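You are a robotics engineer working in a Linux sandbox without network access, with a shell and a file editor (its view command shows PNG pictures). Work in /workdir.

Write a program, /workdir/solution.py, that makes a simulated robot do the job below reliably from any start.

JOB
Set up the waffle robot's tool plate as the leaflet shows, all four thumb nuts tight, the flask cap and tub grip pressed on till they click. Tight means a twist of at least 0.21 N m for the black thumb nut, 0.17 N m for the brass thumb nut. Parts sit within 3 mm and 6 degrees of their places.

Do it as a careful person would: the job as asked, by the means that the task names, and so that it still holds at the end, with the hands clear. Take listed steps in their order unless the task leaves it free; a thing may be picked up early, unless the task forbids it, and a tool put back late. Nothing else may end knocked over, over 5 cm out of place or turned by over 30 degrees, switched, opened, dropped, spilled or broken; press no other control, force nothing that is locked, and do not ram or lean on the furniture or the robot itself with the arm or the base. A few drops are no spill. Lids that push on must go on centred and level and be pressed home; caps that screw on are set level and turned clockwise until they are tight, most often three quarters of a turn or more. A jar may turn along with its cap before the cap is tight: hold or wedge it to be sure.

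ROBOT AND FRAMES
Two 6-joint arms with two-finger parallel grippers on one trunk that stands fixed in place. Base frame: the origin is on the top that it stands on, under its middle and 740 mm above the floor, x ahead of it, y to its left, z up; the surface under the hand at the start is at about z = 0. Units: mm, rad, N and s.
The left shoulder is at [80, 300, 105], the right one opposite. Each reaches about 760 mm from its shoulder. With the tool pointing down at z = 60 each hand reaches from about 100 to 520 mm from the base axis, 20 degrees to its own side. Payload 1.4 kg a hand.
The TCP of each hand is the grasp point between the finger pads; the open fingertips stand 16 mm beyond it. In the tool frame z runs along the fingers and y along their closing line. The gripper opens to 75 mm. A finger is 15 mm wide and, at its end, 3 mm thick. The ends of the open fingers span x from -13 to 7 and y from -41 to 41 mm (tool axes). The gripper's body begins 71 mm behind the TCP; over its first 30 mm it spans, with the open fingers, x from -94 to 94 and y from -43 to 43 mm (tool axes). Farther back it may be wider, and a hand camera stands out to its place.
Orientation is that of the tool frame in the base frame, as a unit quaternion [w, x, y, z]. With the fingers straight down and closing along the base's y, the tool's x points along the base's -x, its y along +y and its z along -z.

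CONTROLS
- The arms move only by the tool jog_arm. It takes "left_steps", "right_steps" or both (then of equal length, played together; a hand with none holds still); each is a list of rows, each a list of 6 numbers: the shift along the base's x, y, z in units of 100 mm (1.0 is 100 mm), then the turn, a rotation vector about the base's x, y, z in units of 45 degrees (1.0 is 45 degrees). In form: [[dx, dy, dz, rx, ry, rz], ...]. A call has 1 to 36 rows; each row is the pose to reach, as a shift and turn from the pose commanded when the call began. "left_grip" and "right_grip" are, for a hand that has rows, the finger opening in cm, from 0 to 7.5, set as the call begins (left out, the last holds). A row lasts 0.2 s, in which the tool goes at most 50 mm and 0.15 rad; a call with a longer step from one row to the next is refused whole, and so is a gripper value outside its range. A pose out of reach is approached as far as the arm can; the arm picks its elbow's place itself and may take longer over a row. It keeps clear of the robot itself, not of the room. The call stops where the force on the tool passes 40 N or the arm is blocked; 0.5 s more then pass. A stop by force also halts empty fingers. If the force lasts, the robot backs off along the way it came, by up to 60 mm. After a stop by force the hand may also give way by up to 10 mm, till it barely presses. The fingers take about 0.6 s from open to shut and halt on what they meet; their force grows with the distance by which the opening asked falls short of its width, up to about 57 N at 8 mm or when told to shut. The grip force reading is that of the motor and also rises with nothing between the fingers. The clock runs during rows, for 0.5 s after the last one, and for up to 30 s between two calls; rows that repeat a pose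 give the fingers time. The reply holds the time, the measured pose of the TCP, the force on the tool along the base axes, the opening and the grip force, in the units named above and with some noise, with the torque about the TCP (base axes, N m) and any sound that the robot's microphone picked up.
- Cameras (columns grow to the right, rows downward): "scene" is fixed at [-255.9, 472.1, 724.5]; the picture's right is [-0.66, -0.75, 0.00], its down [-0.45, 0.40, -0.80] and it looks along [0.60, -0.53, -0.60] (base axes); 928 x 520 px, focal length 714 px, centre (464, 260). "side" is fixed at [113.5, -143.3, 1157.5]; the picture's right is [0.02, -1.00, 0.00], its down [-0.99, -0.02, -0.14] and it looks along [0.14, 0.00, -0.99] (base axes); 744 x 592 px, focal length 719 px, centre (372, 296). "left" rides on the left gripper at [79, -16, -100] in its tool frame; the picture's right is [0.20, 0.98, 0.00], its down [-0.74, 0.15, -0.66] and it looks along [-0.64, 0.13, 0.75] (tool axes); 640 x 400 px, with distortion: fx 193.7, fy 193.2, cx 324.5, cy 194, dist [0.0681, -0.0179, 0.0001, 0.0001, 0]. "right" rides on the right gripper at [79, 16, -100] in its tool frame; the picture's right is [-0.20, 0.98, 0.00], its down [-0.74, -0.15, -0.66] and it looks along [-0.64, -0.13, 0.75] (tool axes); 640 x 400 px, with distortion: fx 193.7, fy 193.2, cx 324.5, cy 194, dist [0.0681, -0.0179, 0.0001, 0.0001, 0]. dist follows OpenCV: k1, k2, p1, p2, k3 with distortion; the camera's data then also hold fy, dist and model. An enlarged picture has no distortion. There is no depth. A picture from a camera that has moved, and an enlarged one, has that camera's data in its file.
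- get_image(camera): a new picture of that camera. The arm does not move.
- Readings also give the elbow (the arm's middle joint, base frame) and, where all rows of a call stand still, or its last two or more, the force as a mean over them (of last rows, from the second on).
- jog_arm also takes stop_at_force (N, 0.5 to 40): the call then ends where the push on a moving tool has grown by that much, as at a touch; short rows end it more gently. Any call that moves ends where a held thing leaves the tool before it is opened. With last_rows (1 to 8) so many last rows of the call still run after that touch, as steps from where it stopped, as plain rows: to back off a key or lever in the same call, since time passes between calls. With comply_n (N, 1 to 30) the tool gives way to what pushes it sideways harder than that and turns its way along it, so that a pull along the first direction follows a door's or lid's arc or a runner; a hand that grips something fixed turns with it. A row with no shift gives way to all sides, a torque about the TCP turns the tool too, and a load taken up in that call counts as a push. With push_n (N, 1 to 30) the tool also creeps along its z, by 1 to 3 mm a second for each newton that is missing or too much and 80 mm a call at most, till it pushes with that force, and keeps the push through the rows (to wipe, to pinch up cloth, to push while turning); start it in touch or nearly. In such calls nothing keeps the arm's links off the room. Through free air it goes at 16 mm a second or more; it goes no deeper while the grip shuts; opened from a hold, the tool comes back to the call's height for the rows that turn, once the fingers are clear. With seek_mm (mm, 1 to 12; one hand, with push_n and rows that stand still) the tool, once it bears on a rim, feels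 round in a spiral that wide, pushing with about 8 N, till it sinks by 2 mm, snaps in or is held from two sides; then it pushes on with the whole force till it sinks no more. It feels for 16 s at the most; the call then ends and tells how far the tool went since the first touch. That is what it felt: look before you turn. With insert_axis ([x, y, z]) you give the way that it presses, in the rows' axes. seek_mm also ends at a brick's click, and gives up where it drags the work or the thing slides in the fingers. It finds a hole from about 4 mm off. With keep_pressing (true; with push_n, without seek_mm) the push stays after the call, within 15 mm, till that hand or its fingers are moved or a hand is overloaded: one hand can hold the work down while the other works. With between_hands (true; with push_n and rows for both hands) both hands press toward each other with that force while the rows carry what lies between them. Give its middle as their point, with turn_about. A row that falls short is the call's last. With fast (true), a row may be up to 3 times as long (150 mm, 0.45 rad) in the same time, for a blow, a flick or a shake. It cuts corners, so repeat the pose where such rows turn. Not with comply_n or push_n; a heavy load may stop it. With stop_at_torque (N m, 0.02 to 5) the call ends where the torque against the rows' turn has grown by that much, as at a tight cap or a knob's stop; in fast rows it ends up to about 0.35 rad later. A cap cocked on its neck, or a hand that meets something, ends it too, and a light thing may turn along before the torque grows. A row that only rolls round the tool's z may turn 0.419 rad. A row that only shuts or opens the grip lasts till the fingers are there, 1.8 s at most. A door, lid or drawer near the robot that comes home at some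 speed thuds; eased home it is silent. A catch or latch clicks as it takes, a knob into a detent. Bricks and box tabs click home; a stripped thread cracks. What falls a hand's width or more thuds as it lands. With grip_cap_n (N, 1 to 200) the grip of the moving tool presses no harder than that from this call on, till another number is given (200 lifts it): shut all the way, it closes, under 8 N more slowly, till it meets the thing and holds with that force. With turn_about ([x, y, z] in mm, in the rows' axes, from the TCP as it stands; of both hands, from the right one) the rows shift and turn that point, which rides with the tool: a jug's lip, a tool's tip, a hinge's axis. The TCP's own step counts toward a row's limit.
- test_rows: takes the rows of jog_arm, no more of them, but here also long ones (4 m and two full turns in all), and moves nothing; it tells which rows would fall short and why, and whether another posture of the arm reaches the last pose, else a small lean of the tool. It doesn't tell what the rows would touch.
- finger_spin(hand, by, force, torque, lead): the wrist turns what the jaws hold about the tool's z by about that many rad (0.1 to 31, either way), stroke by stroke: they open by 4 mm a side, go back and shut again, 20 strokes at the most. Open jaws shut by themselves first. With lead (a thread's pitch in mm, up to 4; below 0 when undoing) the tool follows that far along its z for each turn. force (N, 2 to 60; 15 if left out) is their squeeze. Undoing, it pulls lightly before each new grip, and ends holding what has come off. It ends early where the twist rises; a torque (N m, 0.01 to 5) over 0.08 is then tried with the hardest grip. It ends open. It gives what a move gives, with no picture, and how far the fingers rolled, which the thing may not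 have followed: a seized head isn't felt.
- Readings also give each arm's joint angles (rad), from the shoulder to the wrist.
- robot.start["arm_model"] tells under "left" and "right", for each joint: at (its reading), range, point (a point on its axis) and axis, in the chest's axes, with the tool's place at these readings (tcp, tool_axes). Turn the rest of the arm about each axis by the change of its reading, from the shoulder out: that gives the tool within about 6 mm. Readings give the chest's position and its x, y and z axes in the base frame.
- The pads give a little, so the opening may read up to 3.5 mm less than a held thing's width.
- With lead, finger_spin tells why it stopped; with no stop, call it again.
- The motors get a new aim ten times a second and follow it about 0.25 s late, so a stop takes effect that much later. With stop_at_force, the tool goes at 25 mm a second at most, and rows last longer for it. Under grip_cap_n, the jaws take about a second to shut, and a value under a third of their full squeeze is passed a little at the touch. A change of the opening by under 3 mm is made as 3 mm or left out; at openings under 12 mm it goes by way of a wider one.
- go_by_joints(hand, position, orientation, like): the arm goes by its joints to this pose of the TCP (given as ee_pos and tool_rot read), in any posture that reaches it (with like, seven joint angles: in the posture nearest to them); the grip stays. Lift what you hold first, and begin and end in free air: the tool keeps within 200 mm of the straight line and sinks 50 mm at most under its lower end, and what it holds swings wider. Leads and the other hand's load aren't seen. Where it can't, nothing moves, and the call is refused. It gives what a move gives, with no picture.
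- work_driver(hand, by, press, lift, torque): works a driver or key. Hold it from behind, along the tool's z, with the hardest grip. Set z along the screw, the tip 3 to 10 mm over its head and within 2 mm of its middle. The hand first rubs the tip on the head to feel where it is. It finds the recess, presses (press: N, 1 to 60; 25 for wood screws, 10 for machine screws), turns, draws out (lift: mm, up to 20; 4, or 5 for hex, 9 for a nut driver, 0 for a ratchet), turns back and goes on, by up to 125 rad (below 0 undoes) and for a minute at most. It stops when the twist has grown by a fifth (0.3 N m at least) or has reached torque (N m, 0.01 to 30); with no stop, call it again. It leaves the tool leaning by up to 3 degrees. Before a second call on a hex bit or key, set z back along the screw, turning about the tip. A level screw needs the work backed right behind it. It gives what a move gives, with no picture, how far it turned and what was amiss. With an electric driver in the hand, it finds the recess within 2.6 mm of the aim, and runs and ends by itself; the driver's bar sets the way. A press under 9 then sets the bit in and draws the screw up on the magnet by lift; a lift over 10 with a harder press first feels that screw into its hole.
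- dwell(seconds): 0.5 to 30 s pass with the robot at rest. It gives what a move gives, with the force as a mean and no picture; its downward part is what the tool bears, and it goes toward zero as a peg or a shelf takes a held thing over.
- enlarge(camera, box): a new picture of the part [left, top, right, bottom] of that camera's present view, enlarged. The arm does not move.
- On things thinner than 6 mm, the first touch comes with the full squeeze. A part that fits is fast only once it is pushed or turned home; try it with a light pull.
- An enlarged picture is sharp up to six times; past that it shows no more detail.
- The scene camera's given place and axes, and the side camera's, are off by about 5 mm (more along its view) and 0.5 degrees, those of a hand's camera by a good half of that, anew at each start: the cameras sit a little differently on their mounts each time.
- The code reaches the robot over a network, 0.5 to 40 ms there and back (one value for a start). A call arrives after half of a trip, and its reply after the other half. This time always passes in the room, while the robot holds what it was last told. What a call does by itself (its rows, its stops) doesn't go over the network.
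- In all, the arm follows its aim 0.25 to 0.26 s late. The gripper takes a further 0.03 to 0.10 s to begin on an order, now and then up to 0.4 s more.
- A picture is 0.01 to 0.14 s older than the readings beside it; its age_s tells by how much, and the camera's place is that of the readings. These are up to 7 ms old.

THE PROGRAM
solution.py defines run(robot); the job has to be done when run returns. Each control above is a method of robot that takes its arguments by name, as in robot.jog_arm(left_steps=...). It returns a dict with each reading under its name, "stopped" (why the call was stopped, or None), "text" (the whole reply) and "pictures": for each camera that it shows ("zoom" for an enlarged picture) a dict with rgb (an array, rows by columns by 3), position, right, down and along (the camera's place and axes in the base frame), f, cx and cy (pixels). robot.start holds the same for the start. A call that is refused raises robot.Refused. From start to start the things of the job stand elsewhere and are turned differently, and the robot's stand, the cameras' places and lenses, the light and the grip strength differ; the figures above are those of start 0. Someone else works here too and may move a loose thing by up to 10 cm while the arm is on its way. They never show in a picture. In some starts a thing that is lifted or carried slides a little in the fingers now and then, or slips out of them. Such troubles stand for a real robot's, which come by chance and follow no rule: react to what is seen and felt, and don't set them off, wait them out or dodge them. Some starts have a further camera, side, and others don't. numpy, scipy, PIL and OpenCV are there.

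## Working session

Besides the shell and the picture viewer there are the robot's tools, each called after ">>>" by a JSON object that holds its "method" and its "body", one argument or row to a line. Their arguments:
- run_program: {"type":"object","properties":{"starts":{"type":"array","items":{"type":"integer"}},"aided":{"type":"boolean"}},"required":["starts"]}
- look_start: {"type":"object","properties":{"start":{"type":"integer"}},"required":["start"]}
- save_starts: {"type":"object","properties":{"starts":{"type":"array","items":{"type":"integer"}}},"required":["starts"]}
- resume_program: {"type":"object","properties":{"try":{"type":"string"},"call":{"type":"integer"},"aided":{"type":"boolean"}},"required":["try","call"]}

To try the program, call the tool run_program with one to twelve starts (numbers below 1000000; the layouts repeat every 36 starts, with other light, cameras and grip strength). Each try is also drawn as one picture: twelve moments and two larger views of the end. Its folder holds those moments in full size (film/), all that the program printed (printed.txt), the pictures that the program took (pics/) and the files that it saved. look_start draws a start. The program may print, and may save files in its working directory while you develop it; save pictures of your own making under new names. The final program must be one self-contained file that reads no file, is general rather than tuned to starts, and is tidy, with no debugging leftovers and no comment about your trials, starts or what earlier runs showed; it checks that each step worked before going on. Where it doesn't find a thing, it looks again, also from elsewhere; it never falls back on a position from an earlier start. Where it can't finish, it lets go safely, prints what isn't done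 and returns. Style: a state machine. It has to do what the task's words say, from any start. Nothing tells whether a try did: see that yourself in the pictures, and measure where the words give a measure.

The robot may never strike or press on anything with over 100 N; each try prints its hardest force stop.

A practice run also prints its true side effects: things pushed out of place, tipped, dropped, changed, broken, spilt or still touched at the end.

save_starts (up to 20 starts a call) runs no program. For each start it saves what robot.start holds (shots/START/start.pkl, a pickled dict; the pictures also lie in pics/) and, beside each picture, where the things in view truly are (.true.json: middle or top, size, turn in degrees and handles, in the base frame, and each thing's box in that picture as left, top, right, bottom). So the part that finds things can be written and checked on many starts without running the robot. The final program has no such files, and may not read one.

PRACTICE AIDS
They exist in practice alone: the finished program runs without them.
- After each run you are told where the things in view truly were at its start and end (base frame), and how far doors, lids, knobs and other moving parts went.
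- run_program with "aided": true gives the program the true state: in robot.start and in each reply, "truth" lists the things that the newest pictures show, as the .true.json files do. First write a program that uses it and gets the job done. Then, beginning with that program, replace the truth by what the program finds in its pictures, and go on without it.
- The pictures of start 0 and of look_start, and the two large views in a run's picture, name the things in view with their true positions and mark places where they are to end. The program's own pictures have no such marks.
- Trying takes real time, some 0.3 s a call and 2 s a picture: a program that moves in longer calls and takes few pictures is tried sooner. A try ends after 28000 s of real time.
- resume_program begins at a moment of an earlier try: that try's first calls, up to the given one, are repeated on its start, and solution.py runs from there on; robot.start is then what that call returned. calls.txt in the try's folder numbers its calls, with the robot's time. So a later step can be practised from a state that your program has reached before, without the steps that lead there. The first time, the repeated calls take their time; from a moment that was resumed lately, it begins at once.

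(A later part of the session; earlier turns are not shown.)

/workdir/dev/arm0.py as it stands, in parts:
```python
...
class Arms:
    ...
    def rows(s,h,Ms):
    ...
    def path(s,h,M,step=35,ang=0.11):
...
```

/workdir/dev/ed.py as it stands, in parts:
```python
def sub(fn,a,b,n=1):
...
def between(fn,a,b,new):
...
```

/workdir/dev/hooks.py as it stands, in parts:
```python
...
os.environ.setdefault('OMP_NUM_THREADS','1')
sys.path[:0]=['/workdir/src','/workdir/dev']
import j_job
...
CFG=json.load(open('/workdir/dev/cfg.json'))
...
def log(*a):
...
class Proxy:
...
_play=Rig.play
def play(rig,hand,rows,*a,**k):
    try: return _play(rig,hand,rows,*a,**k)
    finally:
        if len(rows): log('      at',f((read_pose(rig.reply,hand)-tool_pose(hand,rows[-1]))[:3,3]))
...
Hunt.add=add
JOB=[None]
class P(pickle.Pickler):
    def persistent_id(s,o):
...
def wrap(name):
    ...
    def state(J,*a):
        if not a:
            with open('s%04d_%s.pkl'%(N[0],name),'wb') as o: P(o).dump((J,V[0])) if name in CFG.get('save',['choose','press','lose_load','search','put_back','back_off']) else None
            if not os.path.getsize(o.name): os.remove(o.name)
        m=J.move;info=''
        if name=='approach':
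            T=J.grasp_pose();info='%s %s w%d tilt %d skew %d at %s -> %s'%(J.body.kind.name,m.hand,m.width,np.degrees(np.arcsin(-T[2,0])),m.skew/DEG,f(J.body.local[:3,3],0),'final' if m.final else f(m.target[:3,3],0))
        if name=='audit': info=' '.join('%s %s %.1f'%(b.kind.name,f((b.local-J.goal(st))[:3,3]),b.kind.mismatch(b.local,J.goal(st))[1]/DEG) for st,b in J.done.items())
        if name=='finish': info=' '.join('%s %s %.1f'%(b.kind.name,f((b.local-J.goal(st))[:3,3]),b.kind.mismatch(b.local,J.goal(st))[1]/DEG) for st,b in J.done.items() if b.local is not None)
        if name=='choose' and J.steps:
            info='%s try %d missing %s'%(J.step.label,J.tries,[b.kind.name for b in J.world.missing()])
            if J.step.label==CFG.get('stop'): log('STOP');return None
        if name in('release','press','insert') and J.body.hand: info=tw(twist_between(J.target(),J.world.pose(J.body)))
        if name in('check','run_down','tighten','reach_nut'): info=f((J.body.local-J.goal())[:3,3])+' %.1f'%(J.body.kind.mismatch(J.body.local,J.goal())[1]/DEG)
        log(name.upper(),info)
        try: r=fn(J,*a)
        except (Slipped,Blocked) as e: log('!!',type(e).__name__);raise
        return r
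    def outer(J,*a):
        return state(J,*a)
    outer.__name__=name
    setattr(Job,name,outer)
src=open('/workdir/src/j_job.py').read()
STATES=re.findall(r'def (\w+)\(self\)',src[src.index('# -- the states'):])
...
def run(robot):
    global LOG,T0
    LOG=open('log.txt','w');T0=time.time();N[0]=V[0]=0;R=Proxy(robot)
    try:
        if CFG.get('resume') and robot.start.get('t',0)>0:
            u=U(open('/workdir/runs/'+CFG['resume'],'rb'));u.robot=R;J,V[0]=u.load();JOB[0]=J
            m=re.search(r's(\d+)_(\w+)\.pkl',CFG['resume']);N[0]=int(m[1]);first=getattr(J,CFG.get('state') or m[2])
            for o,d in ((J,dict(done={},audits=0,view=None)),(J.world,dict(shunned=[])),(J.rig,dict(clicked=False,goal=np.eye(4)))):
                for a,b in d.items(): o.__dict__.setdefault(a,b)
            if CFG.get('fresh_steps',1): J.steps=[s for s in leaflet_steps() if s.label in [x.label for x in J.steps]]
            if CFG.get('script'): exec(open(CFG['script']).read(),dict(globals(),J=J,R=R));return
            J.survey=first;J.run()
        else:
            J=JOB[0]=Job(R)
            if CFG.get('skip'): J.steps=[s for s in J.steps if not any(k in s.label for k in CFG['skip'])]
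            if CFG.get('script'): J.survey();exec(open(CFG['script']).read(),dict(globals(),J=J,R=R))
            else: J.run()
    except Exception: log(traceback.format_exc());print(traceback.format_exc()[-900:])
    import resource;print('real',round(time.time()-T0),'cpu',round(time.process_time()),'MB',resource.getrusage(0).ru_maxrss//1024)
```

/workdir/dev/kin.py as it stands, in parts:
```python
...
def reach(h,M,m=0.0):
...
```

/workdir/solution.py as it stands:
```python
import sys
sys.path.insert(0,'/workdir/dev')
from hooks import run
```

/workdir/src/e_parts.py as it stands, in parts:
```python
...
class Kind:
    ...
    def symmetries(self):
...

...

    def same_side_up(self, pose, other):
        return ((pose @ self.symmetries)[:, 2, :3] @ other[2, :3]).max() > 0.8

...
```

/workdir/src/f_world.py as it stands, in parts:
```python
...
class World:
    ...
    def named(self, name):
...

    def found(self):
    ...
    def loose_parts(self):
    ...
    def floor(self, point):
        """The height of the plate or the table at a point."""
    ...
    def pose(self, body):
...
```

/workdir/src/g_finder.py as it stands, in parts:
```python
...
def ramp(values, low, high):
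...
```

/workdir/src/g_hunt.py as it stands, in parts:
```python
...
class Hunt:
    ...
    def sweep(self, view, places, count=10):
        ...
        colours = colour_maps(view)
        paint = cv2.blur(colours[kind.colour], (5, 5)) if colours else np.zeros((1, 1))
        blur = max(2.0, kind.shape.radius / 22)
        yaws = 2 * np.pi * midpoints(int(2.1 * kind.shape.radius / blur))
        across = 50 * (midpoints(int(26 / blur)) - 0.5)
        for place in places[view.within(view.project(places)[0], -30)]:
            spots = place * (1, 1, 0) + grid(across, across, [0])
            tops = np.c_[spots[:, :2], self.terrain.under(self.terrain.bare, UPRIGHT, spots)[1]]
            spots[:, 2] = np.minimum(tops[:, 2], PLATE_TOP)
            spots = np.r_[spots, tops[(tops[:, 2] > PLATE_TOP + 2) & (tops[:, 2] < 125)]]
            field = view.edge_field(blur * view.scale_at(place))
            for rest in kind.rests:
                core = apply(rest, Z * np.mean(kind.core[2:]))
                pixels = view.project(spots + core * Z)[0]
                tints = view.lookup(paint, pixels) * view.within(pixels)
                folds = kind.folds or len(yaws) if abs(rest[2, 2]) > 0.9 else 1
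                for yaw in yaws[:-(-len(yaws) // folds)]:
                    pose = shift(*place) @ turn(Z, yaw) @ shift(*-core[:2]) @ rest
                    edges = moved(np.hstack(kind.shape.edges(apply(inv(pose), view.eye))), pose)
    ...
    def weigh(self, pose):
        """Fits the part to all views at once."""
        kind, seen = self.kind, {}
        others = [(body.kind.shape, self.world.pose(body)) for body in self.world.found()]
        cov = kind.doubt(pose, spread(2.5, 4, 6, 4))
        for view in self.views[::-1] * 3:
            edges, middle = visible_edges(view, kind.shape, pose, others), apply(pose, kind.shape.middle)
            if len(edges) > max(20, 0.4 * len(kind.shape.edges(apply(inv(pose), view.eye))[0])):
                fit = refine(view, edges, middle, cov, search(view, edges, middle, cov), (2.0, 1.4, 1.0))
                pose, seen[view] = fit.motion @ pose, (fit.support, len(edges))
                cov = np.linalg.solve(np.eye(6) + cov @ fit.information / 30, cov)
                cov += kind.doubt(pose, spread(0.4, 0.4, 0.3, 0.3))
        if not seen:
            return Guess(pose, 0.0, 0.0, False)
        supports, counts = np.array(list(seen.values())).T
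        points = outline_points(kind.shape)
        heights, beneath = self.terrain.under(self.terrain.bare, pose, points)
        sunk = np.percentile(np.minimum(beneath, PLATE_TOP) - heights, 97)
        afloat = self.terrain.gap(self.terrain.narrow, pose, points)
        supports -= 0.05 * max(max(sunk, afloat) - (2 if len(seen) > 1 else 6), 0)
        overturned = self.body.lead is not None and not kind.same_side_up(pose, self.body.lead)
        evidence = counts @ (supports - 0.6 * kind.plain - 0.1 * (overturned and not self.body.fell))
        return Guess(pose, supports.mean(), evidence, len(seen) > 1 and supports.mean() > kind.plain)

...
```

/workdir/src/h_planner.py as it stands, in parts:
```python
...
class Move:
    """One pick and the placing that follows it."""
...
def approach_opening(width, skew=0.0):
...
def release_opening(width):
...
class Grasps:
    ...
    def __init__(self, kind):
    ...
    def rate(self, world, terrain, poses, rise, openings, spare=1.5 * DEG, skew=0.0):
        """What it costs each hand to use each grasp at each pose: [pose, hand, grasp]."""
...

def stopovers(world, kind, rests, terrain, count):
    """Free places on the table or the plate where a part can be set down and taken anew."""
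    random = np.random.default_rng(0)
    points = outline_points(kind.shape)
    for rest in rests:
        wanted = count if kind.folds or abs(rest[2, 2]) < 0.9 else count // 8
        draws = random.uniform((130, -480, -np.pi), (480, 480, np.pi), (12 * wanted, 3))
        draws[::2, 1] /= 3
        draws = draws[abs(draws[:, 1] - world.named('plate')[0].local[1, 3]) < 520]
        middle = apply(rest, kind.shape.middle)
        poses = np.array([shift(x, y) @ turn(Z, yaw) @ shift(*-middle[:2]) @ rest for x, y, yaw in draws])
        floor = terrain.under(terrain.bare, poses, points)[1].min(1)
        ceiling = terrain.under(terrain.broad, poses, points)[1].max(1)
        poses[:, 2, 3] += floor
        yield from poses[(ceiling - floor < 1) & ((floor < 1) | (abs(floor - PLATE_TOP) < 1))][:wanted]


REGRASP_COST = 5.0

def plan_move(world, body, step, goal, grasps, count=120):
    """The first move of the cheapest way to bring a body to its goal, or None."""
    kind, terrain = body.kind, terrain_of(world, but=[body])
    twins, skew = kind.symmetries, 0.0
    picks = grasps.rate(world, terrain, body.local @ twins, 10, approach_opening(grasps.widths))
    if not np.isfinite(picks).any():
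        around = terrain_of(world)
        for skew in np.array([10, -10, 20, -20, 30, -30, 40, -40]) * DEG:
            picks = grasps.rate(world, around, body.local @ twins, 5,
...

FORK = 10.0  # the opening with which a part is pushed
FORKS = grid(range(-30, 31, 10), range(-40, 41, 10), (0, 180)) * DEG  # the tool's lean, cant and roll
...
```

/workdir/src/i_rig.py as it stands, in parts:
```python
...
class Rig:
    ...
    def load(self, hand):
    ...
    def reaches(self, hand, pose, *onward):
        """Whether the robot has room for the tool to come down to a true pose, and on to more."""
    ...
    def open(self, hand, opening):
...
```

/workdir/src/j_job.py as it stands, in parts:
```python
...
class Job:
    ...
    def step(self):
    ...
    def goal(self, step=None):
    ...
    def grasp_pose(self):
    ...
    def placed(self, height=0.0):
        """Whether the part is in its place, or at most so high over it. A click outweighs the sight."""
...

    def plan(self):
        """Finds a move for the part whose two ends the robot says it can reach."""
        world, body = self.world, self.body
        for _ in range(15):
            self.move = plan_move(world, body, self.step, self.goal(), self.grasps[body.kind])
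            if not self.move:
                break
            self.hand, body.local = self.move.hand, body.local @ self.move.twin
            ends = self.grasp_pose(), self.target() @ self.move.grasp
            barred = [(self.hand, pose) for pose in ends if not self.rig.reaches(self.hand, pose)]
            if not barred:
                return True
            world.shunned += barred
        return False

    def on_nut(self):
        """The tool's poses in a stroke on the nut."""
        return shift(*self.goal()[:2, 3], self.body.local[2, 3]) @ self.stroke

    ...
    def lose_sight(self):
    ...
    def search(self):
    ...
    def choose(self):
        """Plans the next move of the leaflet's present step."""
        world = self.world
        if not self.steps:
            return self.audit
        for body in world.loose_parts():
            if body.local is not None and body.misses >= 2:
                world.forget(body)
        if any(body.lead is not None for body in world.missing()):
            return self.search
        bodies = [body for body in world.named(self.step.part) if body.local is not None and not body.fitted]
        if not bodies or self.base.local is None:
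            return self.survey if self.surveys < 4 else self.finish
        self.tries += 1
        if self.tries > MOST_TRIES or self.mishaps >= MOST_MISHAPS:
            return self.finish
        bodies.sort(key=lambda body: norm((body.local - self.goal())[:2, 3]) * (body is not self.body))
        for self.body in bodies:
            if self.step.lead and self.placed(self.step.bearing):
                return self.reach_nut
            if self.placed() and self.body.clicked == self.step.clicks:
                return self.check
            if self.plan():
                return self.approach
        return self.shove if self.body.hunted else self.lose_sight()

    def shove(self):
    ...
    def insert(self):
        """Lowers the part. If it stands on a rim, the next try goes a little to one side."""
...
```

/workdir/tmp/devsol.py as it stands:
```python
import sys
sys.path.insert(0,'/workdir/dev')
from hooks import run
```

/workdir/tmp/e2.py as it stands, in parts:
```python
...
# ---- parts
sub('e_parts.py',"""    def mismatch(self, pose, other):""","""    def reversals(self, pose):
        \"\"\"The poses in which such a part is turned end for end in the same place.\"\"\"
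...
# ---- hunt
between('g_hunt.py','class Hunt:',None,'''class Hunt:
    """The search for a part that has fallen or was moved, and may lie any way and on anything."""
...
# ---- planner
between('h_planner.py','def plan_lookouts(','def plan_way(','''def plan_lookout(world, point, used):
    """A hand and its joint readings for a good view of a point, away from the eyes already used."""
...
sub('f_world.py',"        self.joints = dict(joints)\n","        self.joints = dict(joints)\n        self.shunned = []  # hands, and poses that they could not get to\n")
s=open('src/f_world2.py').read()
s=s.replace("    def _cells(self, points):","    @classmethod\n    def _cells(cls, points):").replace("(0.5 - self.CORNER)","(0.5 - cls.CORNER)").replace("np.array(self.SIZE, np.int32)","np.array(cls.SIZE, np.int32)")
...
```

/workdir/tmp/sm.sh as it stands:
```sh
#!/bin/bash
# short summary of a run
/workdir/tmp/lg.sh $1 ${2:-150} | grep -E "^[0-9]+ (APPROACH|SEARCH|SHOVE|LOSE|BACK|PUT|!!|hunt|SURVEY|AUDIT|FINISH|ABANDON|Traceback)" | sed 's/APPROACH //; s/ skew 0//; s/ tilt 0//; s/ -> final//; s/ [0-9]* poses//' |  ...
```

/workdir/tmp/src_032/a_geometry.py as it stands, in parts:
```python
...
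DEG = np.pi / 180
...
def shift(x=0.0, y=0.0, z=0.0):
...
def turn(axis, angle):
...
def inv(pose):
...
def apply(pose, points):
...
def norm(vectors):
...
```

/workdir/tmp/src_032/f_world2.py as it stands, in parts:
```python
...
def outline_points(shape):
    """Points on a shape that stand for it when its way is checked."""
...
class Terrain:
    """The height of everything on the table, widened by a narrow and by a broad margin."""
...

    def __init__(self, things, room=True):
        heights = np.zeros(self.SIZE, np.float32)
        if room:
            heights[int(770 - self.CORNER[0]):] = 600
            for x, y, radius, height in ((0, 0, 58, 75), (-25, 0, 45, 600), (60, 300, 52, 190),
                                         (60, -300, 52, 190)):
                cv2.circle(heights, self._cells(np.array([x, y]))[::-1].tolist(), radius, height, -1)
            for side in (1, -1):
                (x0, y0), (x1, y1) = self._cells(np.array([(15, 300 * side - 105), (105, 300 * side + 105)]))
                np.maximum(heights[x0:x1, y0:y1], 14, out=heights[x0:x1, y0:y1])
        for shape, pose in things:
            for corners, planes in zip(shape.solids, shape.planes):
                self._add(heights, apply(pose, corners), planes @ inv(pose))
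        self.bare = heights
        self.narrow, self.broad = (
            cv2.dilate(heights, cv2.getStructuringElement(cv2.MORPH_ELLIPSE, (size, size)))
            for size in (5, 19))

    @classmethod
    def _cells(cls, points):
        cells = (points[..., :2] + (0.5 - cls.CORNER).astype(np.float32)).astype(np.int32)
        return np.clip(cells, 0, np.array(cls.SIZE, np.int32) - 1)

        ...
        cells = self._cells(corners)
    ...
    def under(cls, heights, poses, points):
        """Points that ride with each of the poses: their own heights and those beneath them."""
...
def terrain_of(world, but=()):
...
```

View /workdir/tmp/o.png

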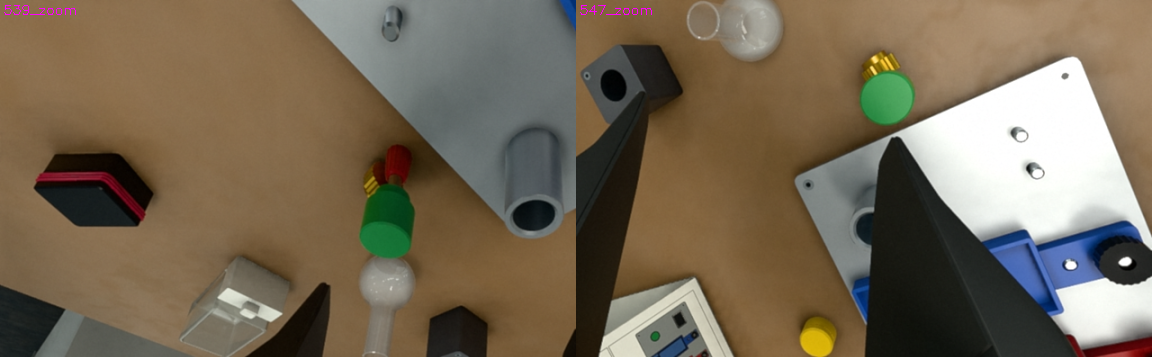

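```bash
cd /workdir && for r in 026_start1 028_start14; do tmp/lg.sh $r 150 | grep -B5 "Slipped" | grep -E "Slipped|^[0-9]+ [lr] [0-9]+|CARRY|GRASP" | head -5| cut -c1-140; tmp/sm.sh $r | grep -B1 -m1 Slipped; done; python3 - <<'EOF'
import json,glob
for n in (531,537):
    for f in glob.glob('/workdir/runs/042_start37/pics/%d_*.json'%n): print(f,json.load(open(f))['position'])
EOF
sed -n '484,492p' runs/042_start37/calls.txt; cat src/f_world.py
```

```text
70 l 2 [0.2 0.9 8.2]  -> [234.5 -93.0 26.5] F [0 -0 -3] M [-0.03 -0.09 0.01] gap 29.2 51.0   t94  at [0.6 0.6 -1.0] 
71 CARRY  
72 l 33 [13.9 190.6 32.3]  -> [257.6 -18.5 67.6] F [1 -2 0] M [0.02 0.02 0.04] gap 0.0 39.7 stopped in row 10 (left hand): the held   at [9.
72 !! Slipped 
58 cradle left w30 at [139 -105 -0] 
72 !! Slipped 
276 r 4 [-1.6 -0.6 36.0]  -> [237.9 -91.1 52.8] F [2 4 -1] M [-0.16 0.00 -0.01] gap 26.6 57.9 stopped in row 3 (right hand): the for  at [0.
277 r 7 [-2.8 0.1 5.4]  -> [240.2 -88.8 56.6] F [1 2 5] M [-0.01 -0.02 0.00] gap 0.0 44.2 stopped in row 3 (right hand): the force o  at [4.
277 !! Slipped 
358 r 4 [2.8 1.3 38.0]  -> [230.2 -92.1 50.6] F [4 3 1] M [0.27 0.07 0.05] gap 26.2 57.6 stopped in row 3 (right hand): the force on  at [0.
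359 r 7 [2.7 0.3 9.9]  -> [232.4 -85.4 56.3] F [0 2 12] M [-0.09 0.11 -0.01] gap 8.8 14.3 stopped in row 3 (right hand): the force o  at [3.
276 PUT_BACK  
277 !! Slipped 
/workdir/runs/042_start37/pics/531_zoom.json [386.7, -93.9, 131.3]
/workdir/runs/042_start37/pics/537_left.json [199.6, 112.6, 245.8]
484 736.0 s jog_arm
485 736.7 s jog_arm
486 737.6 s jog_arm
487 738.8 s jog_arm
488 738.8 s enlarge
489 740.9 s jog_arm
490 742.2 s jog_arm
491 743.6 s jog_arm
492 744.2 s test_rows
from e_parts import *

# ------------------------------------------------------------------------------------- world
# The filter's state holds, for each arm, the errors named below, for each fixed camera a twist,
# and for each body a twist about its origin, in the axes of the table or of the hand holding it.

OFFSET, SLOP, FLEX, PLAY, BASE, TIP, MOUNT = (slice(6 * i, 6 * i + 6) for i in range(7))
SLOP_SIZE = np.array([0.13, 0.05, 0.06, 0.08, 0.1, 0.1]) * DEG
SLOP_TRAVEL = np.array([2, 15, 15, 10, 3, 3]) * DEG
ARM_ERRORS = np.r_[np.full(6, 2.5 * DEG), SLOP_SIZE, np.array([0, 0.05, 0.07, 0.15, 0.15, 0]) * DEG,
                   np.array([0, 0, 0, 0.15, 0.15, 0.1]) * DEG, 6, 6, 6, 0.4 * DEG, 0.4 * DEG, 0,
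                   0.5, 0.3, 0.7, np.full(3, 0.1 * DEG), 3, 2.5, 3.5, np.full(3, 0.25 * DEG)]
CAMERA_ERRORS = np.r_[6, 6, 6, np.full(3, 0.6 * DEG)]


def spread(across, up, tilt, yaw):
    """Standard deviations of a twist, from mm and degrees."""
    return np.array([across, across, up, tilt * DEG, tilt * DEG, yaw * DEG])


@dataclass(eq=False)
class Body:
    kind: Kind
    slot: slice
    local: np.ndarray = None  # its pose on the table or in the hand; None while it is not found
    hand: str = None
    width: float = 0.0  # of the place where it is held
    misses: int = 0  # pictures in a row that should have shown it and did not
    loose: bool = False  # it may have moved since it was last seen
    merit: float = 0.0  # how convincing its best sighting was
    sure: bool = False  # a second picture has borne it out
    fitted: bool = False
    clicked: bool = False  # it was heard to snap home
    hunted: bool = False  # a search from several sides has put it where it is
    lead: np.ndarray = None  # the pose near which to look for it when it has gone missing
    fell: bool = False  # it went missing from some height, so it may have turned over

    @property
    def bolted(self):
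        return self.fitted and self.kind.name in STUD_X


class World:
    """What is known of the bodies' poses and of the robot's errors."""

    def __init__(self, fixed_cameras, joints):
        sizes = [ARM_ERRORS] * 2 + [CAMERA_ERRORS] * len(fixed_cameras)
        ends = np.cumsum([len(size) for size in sizes]).tolist()
        self.slots = {name: slice(start, end)
                      for name, start, end in zip([*SIDES, *fixed_cameras], [0] + ends, ends)}
        kinds = [kind for kind in KINDS.values() for _ in range(kind.count)]
        self.bodies = [Body(kind, slice(ends[-1] + 6 * i, ends[-1] + 6 * i + 6))
                       for i, kind in enumerate(kinds)]
        self.fingers = {hand: Body(OPEN_FINGERS, slice(-6, None), np.eye(4), hand) for hand in SIDES}
        self.errors = np.zeros(ends[-1])
        self.cov = np.diag(np.r_[np.concatenate(sizes), np.zeros(6 * len(kinds) + 6)] ** 2)
        self.joints = dict(joints)
        self.shunned = []  # hands, and poses that they could not get to

    def named(self, name):
        return [body for body in self.bodies if body.kind.name == name]

    def found(self):
        return [body for body in self.bodies if body.local is not None]

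    def missing(self):
        return [body for body in self.bodies if body.local is None]

    def loose_parts(self):
        return [body for body in self.bodies if not body.kind.fixed and not body.fitted]

    def floor(self, point):
        """The height of the plate or the table at a point."""
        plate = self.named('plate')[0].local
        return PLATE_TOP * (plate is not None and (abs(apply(inv(plate), point)[:2]) < (175, 100)).all())

    def settled(self, kind, pose):
        """The nearest pose in which a part lies on the table or on the plate."""
        ups = [(rest @ twin)[2, :3] for rest in kind.rests for twin in kind.symmetries]
        up = pose[:3, :3] @ max(ups, key=lambda each: each @ pose[2, :3])
        middle = apply(pose, kind.shape.middle)
        level = about(middle, np.r_[0, 0, 0, np.cross(up, Z)]) @ pose
        return shift(z=self.floor(middle) - lowest(kind.shape, level)) @ level

    def follow(self, hand, joints):
        """Takes new joint readings; the slop of a joint that has moved is partly forgotten."""
        kept = np.exp(-abs(joints - self.joints[hand]) / SLOP_TRAVEL)
        index = np.arange(len(self.cov))[self.slots[hand]][SLOP]
        self.errors[index] *= kept
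        self.cov[index] *= kept[:, None]
        self.cov[:, index] *= kept
        self.cov[index, index] += (1 - kept ** 2) * SLOP_SIZE ** 2
        self.joints[hand] = joints

    def joint_errors(self, hand, joints):
        errors = self.errors[self.slots[hand]]
        torques = gravity_torques(link_frames(hand, joints + errors[OFFSET]))
        loads = np.array([np.ones(6), np.ones(6), torques, np.tanh(torques / 0.05)])
        return (errors[:24].reshape(4, 6) * loads).sum(0), loads

    def base(self, hand):
        return about(shoulder(hand), self.errors[self.slots[hand]][BASE])

    def tip(self, hand):
        return nudged(np.eye(4), self.errors[self.slots[hand]][TIP])

    def mount(self, hand):
        return nudged(camera_mount(hand), self.errors[self.slots[hand]][MOUNT])

    def links(self, hand, joints=None):
        """The true frames of an arm's links and tool."""
        joints = self.joints[hand] if joints is None else joints
        frames = self.base(hand) @ link_frames(hand, joints + self.joint_errors(hand, joints)[0])
        frames[-1] = frames[-1] @ self.tip(hand)
        return frames

    def tool(self, hand, joints=None):
        return self.links(hand, joints)[-1]

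    def solve(self, hand, poses):
        """The joint readings for true tool poses, roughly, and their distance from the limits."""
        offsets = self.errors[self.slots[hand]][OFFSET]
        return solve_joints(hand, inv(self.base(hand)) @ poses @ inv(self.tip(hand)), offsets)

    def readings_for(self, hand, pose):
        """The joint readings at which the tool truly has this pose."""
        joints = self.solve(hand, pose)[0]
        offsets = self.errors[self.slots[hand]][OFFSET]
        return joints + offsets - self.joint_errors(hand, joints)[0]

    def _tool_rows(self, hand, joints, point):
        """How the state moves a point that rides with the tool."""
        frames = self.links(hand, joints)
        axes = np.einsum('jab,jb->ja', frames[:6, :3, :3], JOINT_AXES)
        by_joint = np.c_[np.cross(axes, point - frames[:6, :3, 3]), axes].T
        rows = np.zeros((6, len(self.cov)))
        own = rows[:, self.slots[hand]]
        own[:, :24] = np.hstack([by_joint * load for load in self.joint_errors(hand, joints)[1]])
        own[:, BASE] = lever(point - shoulder(hand))
        own[:, TIP] = lever(point - frames[-1, :3, 3]) @ both(frames[-1])
        return frames[-1], rows

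    def _camera_rows(self, view, point):
        if view.camera not in SIDES:
            pose = nudged(view.given, self.errors[self.slots[view.camera]])
            rows = np.zeros((6, len(self.cov)))
            rows[:, self.slots[view.camera]] = lever(point - pose[:3, 3])
            return pose, rows
        tool, rows = self._tool_rows(view.camera, view.joints, point)
        pose = tool @ self.mount(view.camera)
        rows[:, self.slots[view.camera]][:, MOUNT] = lever(point - pose[:3, 3]) @ both(tool)
        return pose, rows

    def _body_rows(self, body, point):
        tool, rows = np.eye(4), np.zeros((6, len(self.cov)))
        if body.hand:
            tool, rows = self._tool_rows(body.hand, self.joints[body.hand], point)
        rows[:, body.slot] = lever(point - apply(tool, body.local[:3, 3])) @ both(tool)
        return rows

    def pose(self, body):
        return self.tool(body.hand) @ body.local if body.hand else body.local

    def aim(self, view):
        """Gives a view the best estimate of its camera's pose."""
        view.pose = self._camera_rows(view, np.zeros(3))[0]

    def table_doubt(self, view, point):
        """How uncertain the table's height and slope at a point are, as a camera sees them."""
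        rows = self._camera_rows(view, point)[1] * np.array([0, 0, 1, 1, 1, 0])[:, None]
        return rows @ self.cov @ rows.T

    def _define(self, body, local, rows, deviations):
        """Gives a body a new pose that depends on the state as the rows say."""
        shared = rows @ self.cov
        own = shared @ rows.T + body.kind.doubt(local, deviations)
        self.cov[body.slot], self.cov[:, body.slot] = shared, shared.T
        self.cov[body.slot, body.slot] = own
        body.local, body.misses, body.loose, body.hunted = local, 0, True, False

    def put(self, body, pose, deviations, beside=None):
        """Sets a body on the table, or relative to another body."""
        rows = self._body_rows(beside, pose[:3, 3]) if beside else np.zeros((6, len(self.cov)))
        body.hand = None
        self._define(body, pose, rows, deviations)

    def take(self, body, hand, pose, deviations):
        """Makes a body, which is at this pose, ride with a hand."""
        tool, tool_rows = self._tool_rows(hand, self.joints[hand], pose[:3, 3])
        rows = both(tool).T @ (self._body_rows(body, pose[:3, 3]) - tool_rows)
        body.hand, body.fell, body.clicked = hand, False, False
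        self._define(body, inv(tool) @ pose, rows, deviations)

    def loosen(self, body, deviations):
        self.cov[body.slot, body.slot] += body.kind.doubt(body.local, deviations)
        body.loose = True

    def jostle(self, point):
        """Allows for a touch having shifted the parts round a point in their seats."""
        for body in self.found():
            if body.fitted and body.kind.play and norm(body.local[:2, 3] - point[:2]) < 65:
                shifts = spread(0.4, 0.05, 0.2, 0.5) * body.kind.play
                self.cov[body.slot, body.slot] += body.kind.doubt(body.local, shifts)

    def forget(self, body):
        body.lead = self.pose(body)
        body.fell |= body.hand is not None or lowest(body.kind.shape, body.lead) > PLATE_TOP + 2
        body.local, body.hand, body.fitted = None, None, False

    def _correct(self, change):
        self.errors += change[:len(self.errors)]
        for body in self.found():
            body.local = nudged(body.local, change[body.slot])

    def _sight_rows(self, view, body):
        """A body's pose, and how the state moves its middle relative to a camera."""
        pose = self.pose(body)
        middle = apply(pose, body.kind.shape.middle)
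        view.pose, camera_rows = self._camera_rows(view, middle)
        return pose, middle, self._body_rows(body, middle) - camera_rows

    def _absorb(self, view, body, fit, gate):
        """Updates the state with a fit, unless the surprise is beyond the gate."""
        shape, (pose, middle, rows) = body.kind.shape, self._sight_rows(view, body)
        seen = inv(view.pose) @ fit.motion @ pose @ shift(*shape.middle)
        sight = middle - view.eye
        bias = np.diag(np.r_[np.full(3, 0.08), np.full(3, 0.12 / shape.radius)] ** 2)
        bias[:3, :3] += np.outer(sight, sight) * (0.15 / shape.radius) ** 2
        bias *= 1 + 3 / view.scale_at(middle) ** 2
        damping = np.linalg.inv(np.eye(6) + fit.information @ bias)
        information, pull = damping @ fit.information, damping @ fit.pull
        total = np.zeros(len(self.cov))
        for attempt in range(3):
            gap = twist_between(pose @ shift(*shape.middle), view.pose @ seen) + rows @ total
            wanted = pull + information @ gap
            shared = self.cov @ rows.T
            expected = rows @ shared
            gain = np.linalg.inv(np.eye(6) + information @ expected)
            if attempt == 0:
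                answer = gain @ wanted
                rest = gap - expected @ answer
                self.surprise = answer @ expected @ answer + rest @ information @ rest + 2 * rest @ pull
                if self.surprise > gate:
                    return False
            change = shared @ gain @ wanted - total
            self._correct(change)
            total += change
            pose, middle, rows = self._sight_rows(view, body)
            if abs(change[:len(self.errors)]).max() < 0.5:
                break
        self.cov -= shared @ gain @ information @ shared.T
        self.cov = (self.cov + self.cov.T) / 2
        body.misses, body.loose = 0, False
        return True

    def shown_edges(self, view, body, motion=UPRIGHT):
        """The edges of a body that a view shows, or would show after a motion."""
        others = [(other.kind.shape, self.pose(other)) for other in self.found() if other is not body]
        return moved(visible_edges(view, body.kind.shape, motion @ self.pose(body), others), inv(motion))

    def _register(self, view, body, edges):
        """The common motion of the edges of bodies at rest. A surprising one means slop in the arm."""
        _, middle, rows = self._sight_rows(view, body)
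        cov = rows @ self.cov @ rows.T
        broad = cov + np.diag(spread(1.2, 0.8, 0.2, 0.2) ** 2)
        fit = refine(view, edges, middle, broad, search(view, edges, middle, broad), (1.5, 1.0))
        twist = twist_between(shift(*middle), fit.motion @ shift(*middle))
        cov += np.diag(spread(0.2, 0.3, 0.2, 0.2) ** 2)
        surprise = twist @ np.linalg.solve(np.eye(6) + fit.information @ cov, fit.information @ twist)
        if view.camera in SIDES and fit.support > 0.7 and surprise > 12:
            index = np.arange(len(self.cov))[self.slots[view.camera]][SLOP]
            self.cov[index, index] += (2.5 * SLOP_SIZE) ** 2
        return fit.motion if fit.support > 0.6 else None

    def observe(self, view):
        """Refines everything with a picture. Tells how well it showed each body in it."""
        self.aim(view)
        edges = {body: self.shown_edges(view, body) for body in self.found() if body.kind.core}
        in_view = sorted((body for body in edges if len(edges[body]) >= 20),
                         key=lambda body: (body.loose, body.hand is not None, -len(edges[body])))
        first = {body: self.pose(body) for body in in_view}
        settled = [body for body in in_view if not body.loose and not body.hand]
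        together = self._register(view, settled[0], np.vstack([edges[body] for body in settled])) \
            if settled else None
        supports = {}
        for body in in_view:
            now = moved(edges[body], self.pose(body) @ inv(first[body]))
            supports[body] = self._measure(view, body, now, together if body in settled else None)
            if supports[body] >= body.kind.support:
                together = None
        return supports

    def measure(self, view, body, motion=None):
        """Refines everything with one body, which may be known to be seen after a motion."""
        edges = self.shown_edges(view, body)
        return self._measure(view, body, edges, motion) if len(edges) >= 20 else 0.0

    def observe_fingers(self, view):
        """Learns how a camera sits on its hand from the open fingers' outline."""
        body = self.fingers[view.camera]
        pose = self._sight_rows(view, body)[0]
        edges = moved(body.kind.shape.creases[:, :6], pose)
        support = self._measure(view, body, edges[view.shows(edges[:, :3])], None)
        return support >= body.kind.support

    def _jolt(self, body):
        """The covariance of a sudden move: a slide between the fingers, or a push."""
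        if body.hand:
            arm = lever(body.local[:3, 3] - 8 * Z)
            return arm @ body.kind.doubt(body.local, np.r_[3.5, 0.8, 3.5, 2 * DEG, 8 * DEG, 2 * DEG]) @ arm.T
        lying = lowest(body.kind.shape, body.local) < self.floor(body.local[:3, 3]) + 1.5
        return body.kind.doubt(body.local, spread(3, 0.5, 0.5, 4) if lying else spread(2.5, 2, 2.5, 4))

    def _measure(self, view, body, edges, motion):
        """Fits one body. If it is not where it should be, looks whether it has moved a little."""
        (pose, middle, rows), kind = self._sight_rows(view, body), body.kind
        cov = rows @ self.cov @ rows.T + kind.doubt(pose, spread(0.2, 0.2, 0.1, 0.1))
        if motion is None:
            start = search(view, edges, middle, cov)
        else:
            start = twist_between(shift(*middle), motion @ shift(*middle))
        fit = refine(view, edges, middle, cov, start)
        shown = len(edges) / len(kind.shape.edges(apply(inv(pose), view.eye))[0])
        steady = kind.fixed or body.bolted or len(edges) < 40 or shown < 0.3
        clear = steady or fit.support > kind.support + 0.35
        if clear and fit.support >= kind.support and self._absorb(view, body, fit, 30):
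            return fit.support
        if not steady:
            jolt = self._jolt(body)
            cov += rows[:, body.slot] @ jolt @ rows[:, body.slot].T
            start = search(view, edges, middle, cov)
            again = refine(view, edges, middle, cov, start)
            edges = self.shown_edges(view, body, again.motion)
            if len(edges) >= 20:
                again = refine(view, edges, middle, cov, start)
            if not clear and fit.support >= max(kind.support, again.support - 0.1):
                if self._absorb(view, body, fit, 30):
                    return fit.support
            if again.support >= max(kind.support + 0.1, fit.support - 0.02):
                self.cov[body.slot, body.slot] += jolt
                if self._absorb(view, body, again, 60):
                    return again.support
        body.misses += shown > 0.6 and view.scale_at(middle) > 0.7
        return min(fit.support, kind.support - 0.01)
```

```bash
cd /workdir && cp -r src tmp/src_042 && cat > tmp/e1.py <<'EOF'
import sys; sys.path.insert(0,'/workdir/dev')
from ed import *
between('f_world.py','    def floor(self, point):','    def settled','''    def floor(self, points):
        """The height of the plate or the table at one or many points."""
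        plate = self.named('plate')[0].local
        if plate is None:
            return 0 * points[..., 2]
        return PLATE_TOP * (abs(apply(inv(plate), points)[..., :2]) < (175, 100)).all(-1)

''')
sub('g_hunt.py','''            spots[:, 2] = np.minimum(tops[:, 2], PLATE_TOP)
            spots = np.r_[spots, tops[(tops[:, 2] > PLATE_TOP + 2) & (tops[:, 2] < 125)]]
''','''            spots[:, 2] = self.world.floor(spots)
            spots = np.r_[spots, tops[(tops[:, 2] > spots[:, 2] + 2) & (tops[:, 2] < 125)]]
''')
sub('g_hunt.py','''        heights, beneath = self.terrain.under(self.terrain.bare, pose, points)
        sunk = np.percentile(np.minimum(beneath, PLATE_TOP) - heights, 97)
''','''        placed = apply(pose, points)
        sunk = np.percentile(self.world.floor(placed) - placed[:, 2], 97)
''')
between('h_planner.py','def plan_move','FORK = 10','''def rate_picks(world, body, grasps, terrain):
    """What it costs to take a body [twin, hand, grasp], and by how much askew that has to be."""
    twins, skew = body.local @ body.kind.symmetries, 0.0
    picks = grasps.rate(world, terrain, twins, 10, approach_opening(grasps.widths))
    if not np.isfinite(picks).any():
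        around = terrain.including(body)
        for skew in np.array([10, -10, 20, -20, 30, -30, 40, -40]) * DEG:
            picks = grasps.rate(world, around, twins, 5, approach_opening(grasps.widths, skew), 0.5 * DEG, skew)
            if np.isfinite(picks).any():
                break
    return picks, skew


def rate_stays(world, grasps, terrain, stops):
    """Each stopover in all its symmetries, and what it costs to leave a part or take it there."""
    turned = (np.reshape(stops, (-1, 1, 4, 4)) @ grasps.kind.symmetries).reshape(-1, 4, 4)
    return turned, grasps.rate(world, terrain, turned, 15, approach_opening(grasps.widths), 4 * DEG)


def cheapest_move(grasps, picks, skew, targets, placings, finals=0):
    """The best pick and placing with one grasp, or None. So many of the first targets are final."""
    totals = picks + placings.min(0, initial=np.inf)
    if not np.isfinite(totals).any():
        return None
    twin, hand, grasp = np.unravel_index(totals.argmin(), totals.shape)
    target = placings[:, hand, grasp].argmin()
    return Move(list(SIDES)[hand], grasps.tools[grasp], grasps.centres[grasp], grasps.widths[grasp],
                grasps.kind.symmetries[twin], skew, targets[target], target < finals)


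def plan_move(world, body, step, goal, grasps, but=()):
    """The first move of the cheapest way to bring a body to its goal, or None."""
    kind, terrain = body.kind, terrain_of(world, but=[body, *but])
    twins, (picks, skew) = kind.symmetries, rate_picks(world, body, grasps, terrain)
    ends = grasps.rate(world, terrain, goal @ twins, step.travel + 8, release_opening(grasps.widths),
                       3 * DEG)
    tilt = np.arccos(np.clip(-grasps.tools[:, 2, 2], -1, 1))
    ends += (30 if step.clicks else 6) * tilt ** 2
    targets, placings = twins, ends
    if not np.isfinite(picks).any() or not np.isfinite(ends).any():
        return None
    if skew or (picks.min(0) + ends.min(0)).min() > picks.min() + ends.min() + REGRASP_COST:
        way = kind.rest_index(body.local)
        rests = [rest for i, rest in enumerate(kind.rests) if i == way or rest[2, 2] > (0.9, -0.5)[way > 0]]
        stops = np.array(list(stopovers(world, kind, rests, terrain)))
        turned, stays = rate_stays(world, grasps, terrain, stops)
        targets = np.r_[targets, turned]
        for _ in range(3):
            onward = (stays + placings.min(0)).reshape(len(stops), -1).min(1) + REGRASP_COST
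            onward += 0.05 * stops[:, 2, 3]
            placings = np.r_[ends, stays + np.repeat(onward, len(twins))[:, None, None]]
        if skew:
            placings[:len(twins)] = np.inf
    return cheapest_move(grasps, picks, skew, targets, placings, len(twins))


def plan_aside(world, body, grasps):
    """A move that sets a body down on the table, well away from where it lies and from the rest."""
    kind, terrain = body.kind, terrain_of(world, but=[body])
    stops = np.array(list(stopovers(world, kind, [kind.rests[kind.rest_index(body.local)]], terrain)))
    middles = stops @ (*kind.shape.middle, 1)
    others = np.array([apply(other.local, other.kind.shape.middle) for other in world.found()])
    crowding = ramp(norm((middles[:, None, :3] - others)[..., :2]).min(1), 130, 50)
    free = (world.floor(middles[:, :3]) == 0) & (norm(middles[:, :2] - body.local[:2, 3]) > 130)
    turned, stays = rate_stays(world, grasps, terrain, stops[free])
    stays += 6 * np.repeat(crowding[free], len(kind.symmetries))[:, None, None]
    return cheapest_move(grasps, *rate_picks(world, body, grasps, terrain), turned, stays)


def in_the_way(world, body, step, goal, grasps):
    """The loose parts that keep a body from being taken or from being set in its place."""
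    ends = np.vstack([apply(pose, outline_points(body.kind.shape)[::10]) for pose in (body.local, goal)])
    gaps = {other: norm((apply(other.local, np.vstack(other.kind.shape.solids))[:, None] - ends)[..., :2]).min()
            for other in world.loose_parts() if other.local is not None and other is not body}
    near = sorted((other for other in gaps if gaps[other] < 120), key=gaps.get)[:4]
    for count in range(1, len(near) + 1):
        if plan_move(world, body, step, goal, grasps, near[:count]):
            return near[:count][::-1]
    return []


''')
sub('h_planner.py','def stopovers(world, kind, rests, terrain, count):','def stopovers(world, kind, rests, terrain, count=120):')
sub('e_parts.py','''    def same_side_up''','''    def rest_index(self, pose):
        """In which of its ways such a part lies."""
        return next((i for i, rest in enumerate(self.rests) if self.same_side_up(pose, rest)), 0)

    def same_side_up''')
sub('f_world2.py','''    def __init__(self, things, room=True):
        heights''','''    def __init__(self, things, room=True):
        self.things = things
        heights''')
sub('f_world2.py','''    @classmethod
    def _cells''','''    def including(self, body):
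        return Terrain([*self.things, (body.kind.shape, body.local)])

    @classmethod
    def _cells''')
between('j_job.py','    def plan(self):','    def on_nut','''    def plan(self, planner, *terms):
        """Finds a move for the part whose two ends the robot says it can reach."""
        world, body = self.world, self.body
        for _ in range(15):
            self.move = planner(world, body, self.grasps[body.kind], *terms)
            if not self.move:
                break
            self.hand, body.local = self.move.hand, body.local @ self.move.twin
            ends = self.grasp_pose(), self.target() @ self.move.grasp
            barred = [(self.hand, pose) for pose in ends if not self.rig.reaches(self.hand, pose)]
            if not barred:
                return True
            world.shunned += barred
        return False

''')
sub('h_planner.py','def plan_move(world, body, step, goal, grasps, but=()):','def plan_move(world, body, grasps, step, goal, but=()):')
sub('h_planner.py','def in_the_way(world, body, step, goal, grasps):','def in_the_way(world, body, grasps, step, goal):')
sub('h_planner.py','plan_move(world, body, step, goal, grasps, near[:count])','plan_move(world, body, grasps, step, goal, near[:count])')
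sub('j_job.py','''            if self.plan():
                return self.approach
        return self.shove if self.body.hunted else self.lose_sight()
''','''            if self.plan(plan_move, self.step, self.goal()):
                return self.approach
        return self.clear_way if self.body.hunted else self.lose_sight()

    def clear_way(self):
        """Sets aside a loose part that is in the way."""
        body = self.body
        for self.body in in_the_way(self.world, body, self.grasps[body.kind], self.step, self.goal()):
            if self.plan(plan_aside):
                return self.approach
        self.body = body
        return self.shove
''')
EOF
python3 tmp/e1.py; grep -n "def apply" -A4 src/a_geometry.py; grep -n "def ramp" -A4 src/a_geometry.py; grep -n "plan_move" tmp/p.py dev/*.py
python3 - <<'EOF'
p='/workdir/dev/hooks.py';s=open(p).read()
s=s.replace('''def play(rig,hand,rows,*a,**k):
    try:''','''RNG=[None];DROP=[0,0]
def play(rig,hand,rows,*a,**k):
    if DROP[0] and rig.load(hand) and len(rows)>5:
        DROP[0]=0;DROP[1]+=1;n=len(rows);b=rig.load(hand)
        i=RNG[0].integers(3,min(14,n-2)) if RNG[0].random()<0.5 else RNG[0].integers(3,n-2)
        if CFG.get('drop_at'): i=int(CFG['drop_at']*(n-3))
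        _play(rig,hand,rows[:i],True)
        log('!! DROP',b.kind.name,'row %d of %d at'%(i,n),f(rig.world.pose(b)[:3,3],0))
        w=b.width;b.width=0
        _play(rig,hand,rows[i:i+2],True,w+7);_play(rig,hand,[],True,0);b.width=w
        raise Slipped
    try:''')
s=s.replace('''        log(name.upper(),info)
''','''        log(name.upper(),info)
        DROP[0]=0
        if name=='carry' and CFG.get('drop'):
            p=CFG['drop'] if not isinstance(CFG['drop'],dict) else CFG['drop'].get(J.body.kind.name,CFG['drop'].get('*',0))
            if J.body not in DROPPED and DROP[1]<CFG.get('most_drops',99):
                DROPPED.append(J.body);DROP[0]=RNG[0].random()<p
''')
s=s.replace("JOB=[None]\n","JOB=[None];DROPPED=[]\n")
s=s.replace("R=Proxy(robot)\n","R=Proxy(robot)\n    RNG[0]=np.random.default_rng(int(time.time()*1e3)+os.getpid());DROP[:]=0,0;DROPPED[:]=[]\n")
open(p,'w').write(s)
EOF
sed -i 's/SHOVE|LOSE/SHOVE|CLEAR|LOSE/' tmp/sm.sh
```

```text
53:def apply(pose, points):
54-    return np.asarray(points, float) @ pose[:3, :3].T + pose[:3, 3]
55-
56-
57-def nudged(pose, twist):
tmp/p.py:18:            m=plan_move(w,b,s,goal,G[s.part])
```

```bash
cd /workdir && grep -n "def ramp" -A3 src/*.py; sed -i 's/m=plan_move(w,b,s,goal,G\[s.part\])/m=plan_move(w,b,G[s.part],s,goal)/' tmp/p.py; grep -n "CHOOSE brass" runs/033_start37/log.txt | head -2; cat > tmp/t1.py <<'EOF'
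import sys,time,glob,re; sys.path[:0]=['/workdir/dev','/workdir/src']
from load import *
n=re.search(r'\[(\d+)\|\d+s\] CHOOSE brass',open('runs/033_start37/log.txt').read())[1]
J=load('033_start37/s%04d_choose'%int(n))
w=J.world;b=w.named('brass')[0];br=w.named('brush')[0];print(br.local[:3,3])
for yaw in (0,60,120):
    R=turn(Z,yaw*DEG)@b.kind.rests[1];m=apply(R,b.kind.shape.middle)
    b.local=shift(*(br.local[:2,3]+(3,-18)-m[:2]))@R
    t=time.time();print(plan_move(w,b,J.grasps[b.kind],J.step,J.goal()),time.time()-t)
    t=time.time();o=in_the_way(w,b,J.grasps[b.kind],J.step,J.goal());print([x.kind.name for x in o],time.time()-t)
    for x in o:
        t=time.time();m=plan_aside(w,x,J.grasps[x.kind]);print(m and (m.hand,m.target[:3,3].round(),m.final),time.time()-t)
EOF
python3 tmp/t1.py
```

```text
src/g_finder.py:10:def ramp(values, low, high):
src/g_finder.py-11-    return np.clip((values - low) / (high - low), 0, 1)
src/g_finder.py-12-
src/g_finder.py-13-
883:[514|1089s] CHOOSE brass nut try 0 missing []
924:[537|1127s] CHOOSE brass nut try 1 missing []
[317.01 -51.78   0.01]
Move(hand='right', grasp=array([[ 0.  ,  1.  ,  0.  ,  0.  ],
       [ 0.5 ,  0.  , -0.87,  7.62],
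       [-0.87,  0.  , -0.5 , 14.9 ],
       [ 0.  ,  0.  ,  0.  ,  1.  ]]), centre=array([ 0. ,  0. , 10.5,  1. ]), width=np.int64(24), twin=array([[1., 0., 0., 0.],
       [0., 1., 0., 0.],
       [0., 0., 1., 0.],
       [0., 0., 0., 1.]]), skew=0.0, target=array([[-0.5 ,  0.87,  0.  ,  0.  ],
       [-0.87, -0.5 ,  0.  ,  0.  ],
       [ 0.  ,  0.  ,  1.  ,  0.  ],
       [ 0.  ,  0.  ,  0.  ,  1.  ]]), final=np.True_) 2.568913221359253
['brush'] 0.6161506175994873
('left', array([432., 462.,   0.]), np.False_) 0.354886531829834
Move(hand='right', grasp=array([[-0.  ,  1.  ,  0.  ,  0.  ],
       [ 0.17,  0.  ,  0.98, -8.67],
       [ 0.98,  0.  , -0.17, 12.03],
       [ 0.  ,  0.  ,  0.  ,  1.  ]]), centre=array([ 0. ,  0. , 10.5,  1. ]), width=np.int64(24), twin=array([[-1., -0.,  0.,  0.],
       [ 0., -1.,  0.,  0.],
       [ 0.,  0.,  1.,  0.],
       [ 0.,  0.,  0.,  1.]]), skew=np.float64(-0.3490658503988659), target=array([[ -0.28,  -0.  ,  -0.96, 271.01],
       [  0.96,   0.  ,  -0.28, -79.86],
       [  0.  ,  -1.  ,   0.  ,  12.  ],
       [  0.  ,   0.  ,   0.  ,   1.  ]]), final=np.False_) 0.6795375347137451
['brush'] 0.618816614151001
('left', array([432., 462.,   0.]), np.False_) 0.27668237686157227
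Move(hand='right', grasp=array([[ 0.  ,  1.  ,  0.  ,  0.  ],
       [-0.17,  0.  , -0.98,  8.67],
       [-0.98,  0.  ,  0.17,  8.97],
       [ 0.  ,  0.  ,  0.  ,  1.  ]]), centre=array([ 0. ,  0. , 10.5,  1. ]), width=np.int64(24), twin=array([[1., 0., 0., 0.],
       [0., 1., 0., 0.],
       [0., 0., 1., 0.],
       [0., 0., 0., 1.]]), skew=np.float64(0.5235987755982988), target=array([[ -0.68,   0.  ,  -0.73, 197.97],
       [ -0.73,  -0.  ,   0.68, -24.56],
       [  0.  ,   1.  ,   0.  ,  12.  ],
       [  0.  ,   0.  ,   0.  ,   1.  ]]), final=np.False_) 0.693016529083252
['brush'] 0.5739829540252686
('left', array([432., 462.,   0.]), np.False_) 0.27536463737487793
```

```bash
cd /workdir && echo '{"keep":0,"drop":0.3}' > dev/cfg.json && cp tmp/devsol.py solution.py && python3 -c "import solution"
```

```text
(no output)
```

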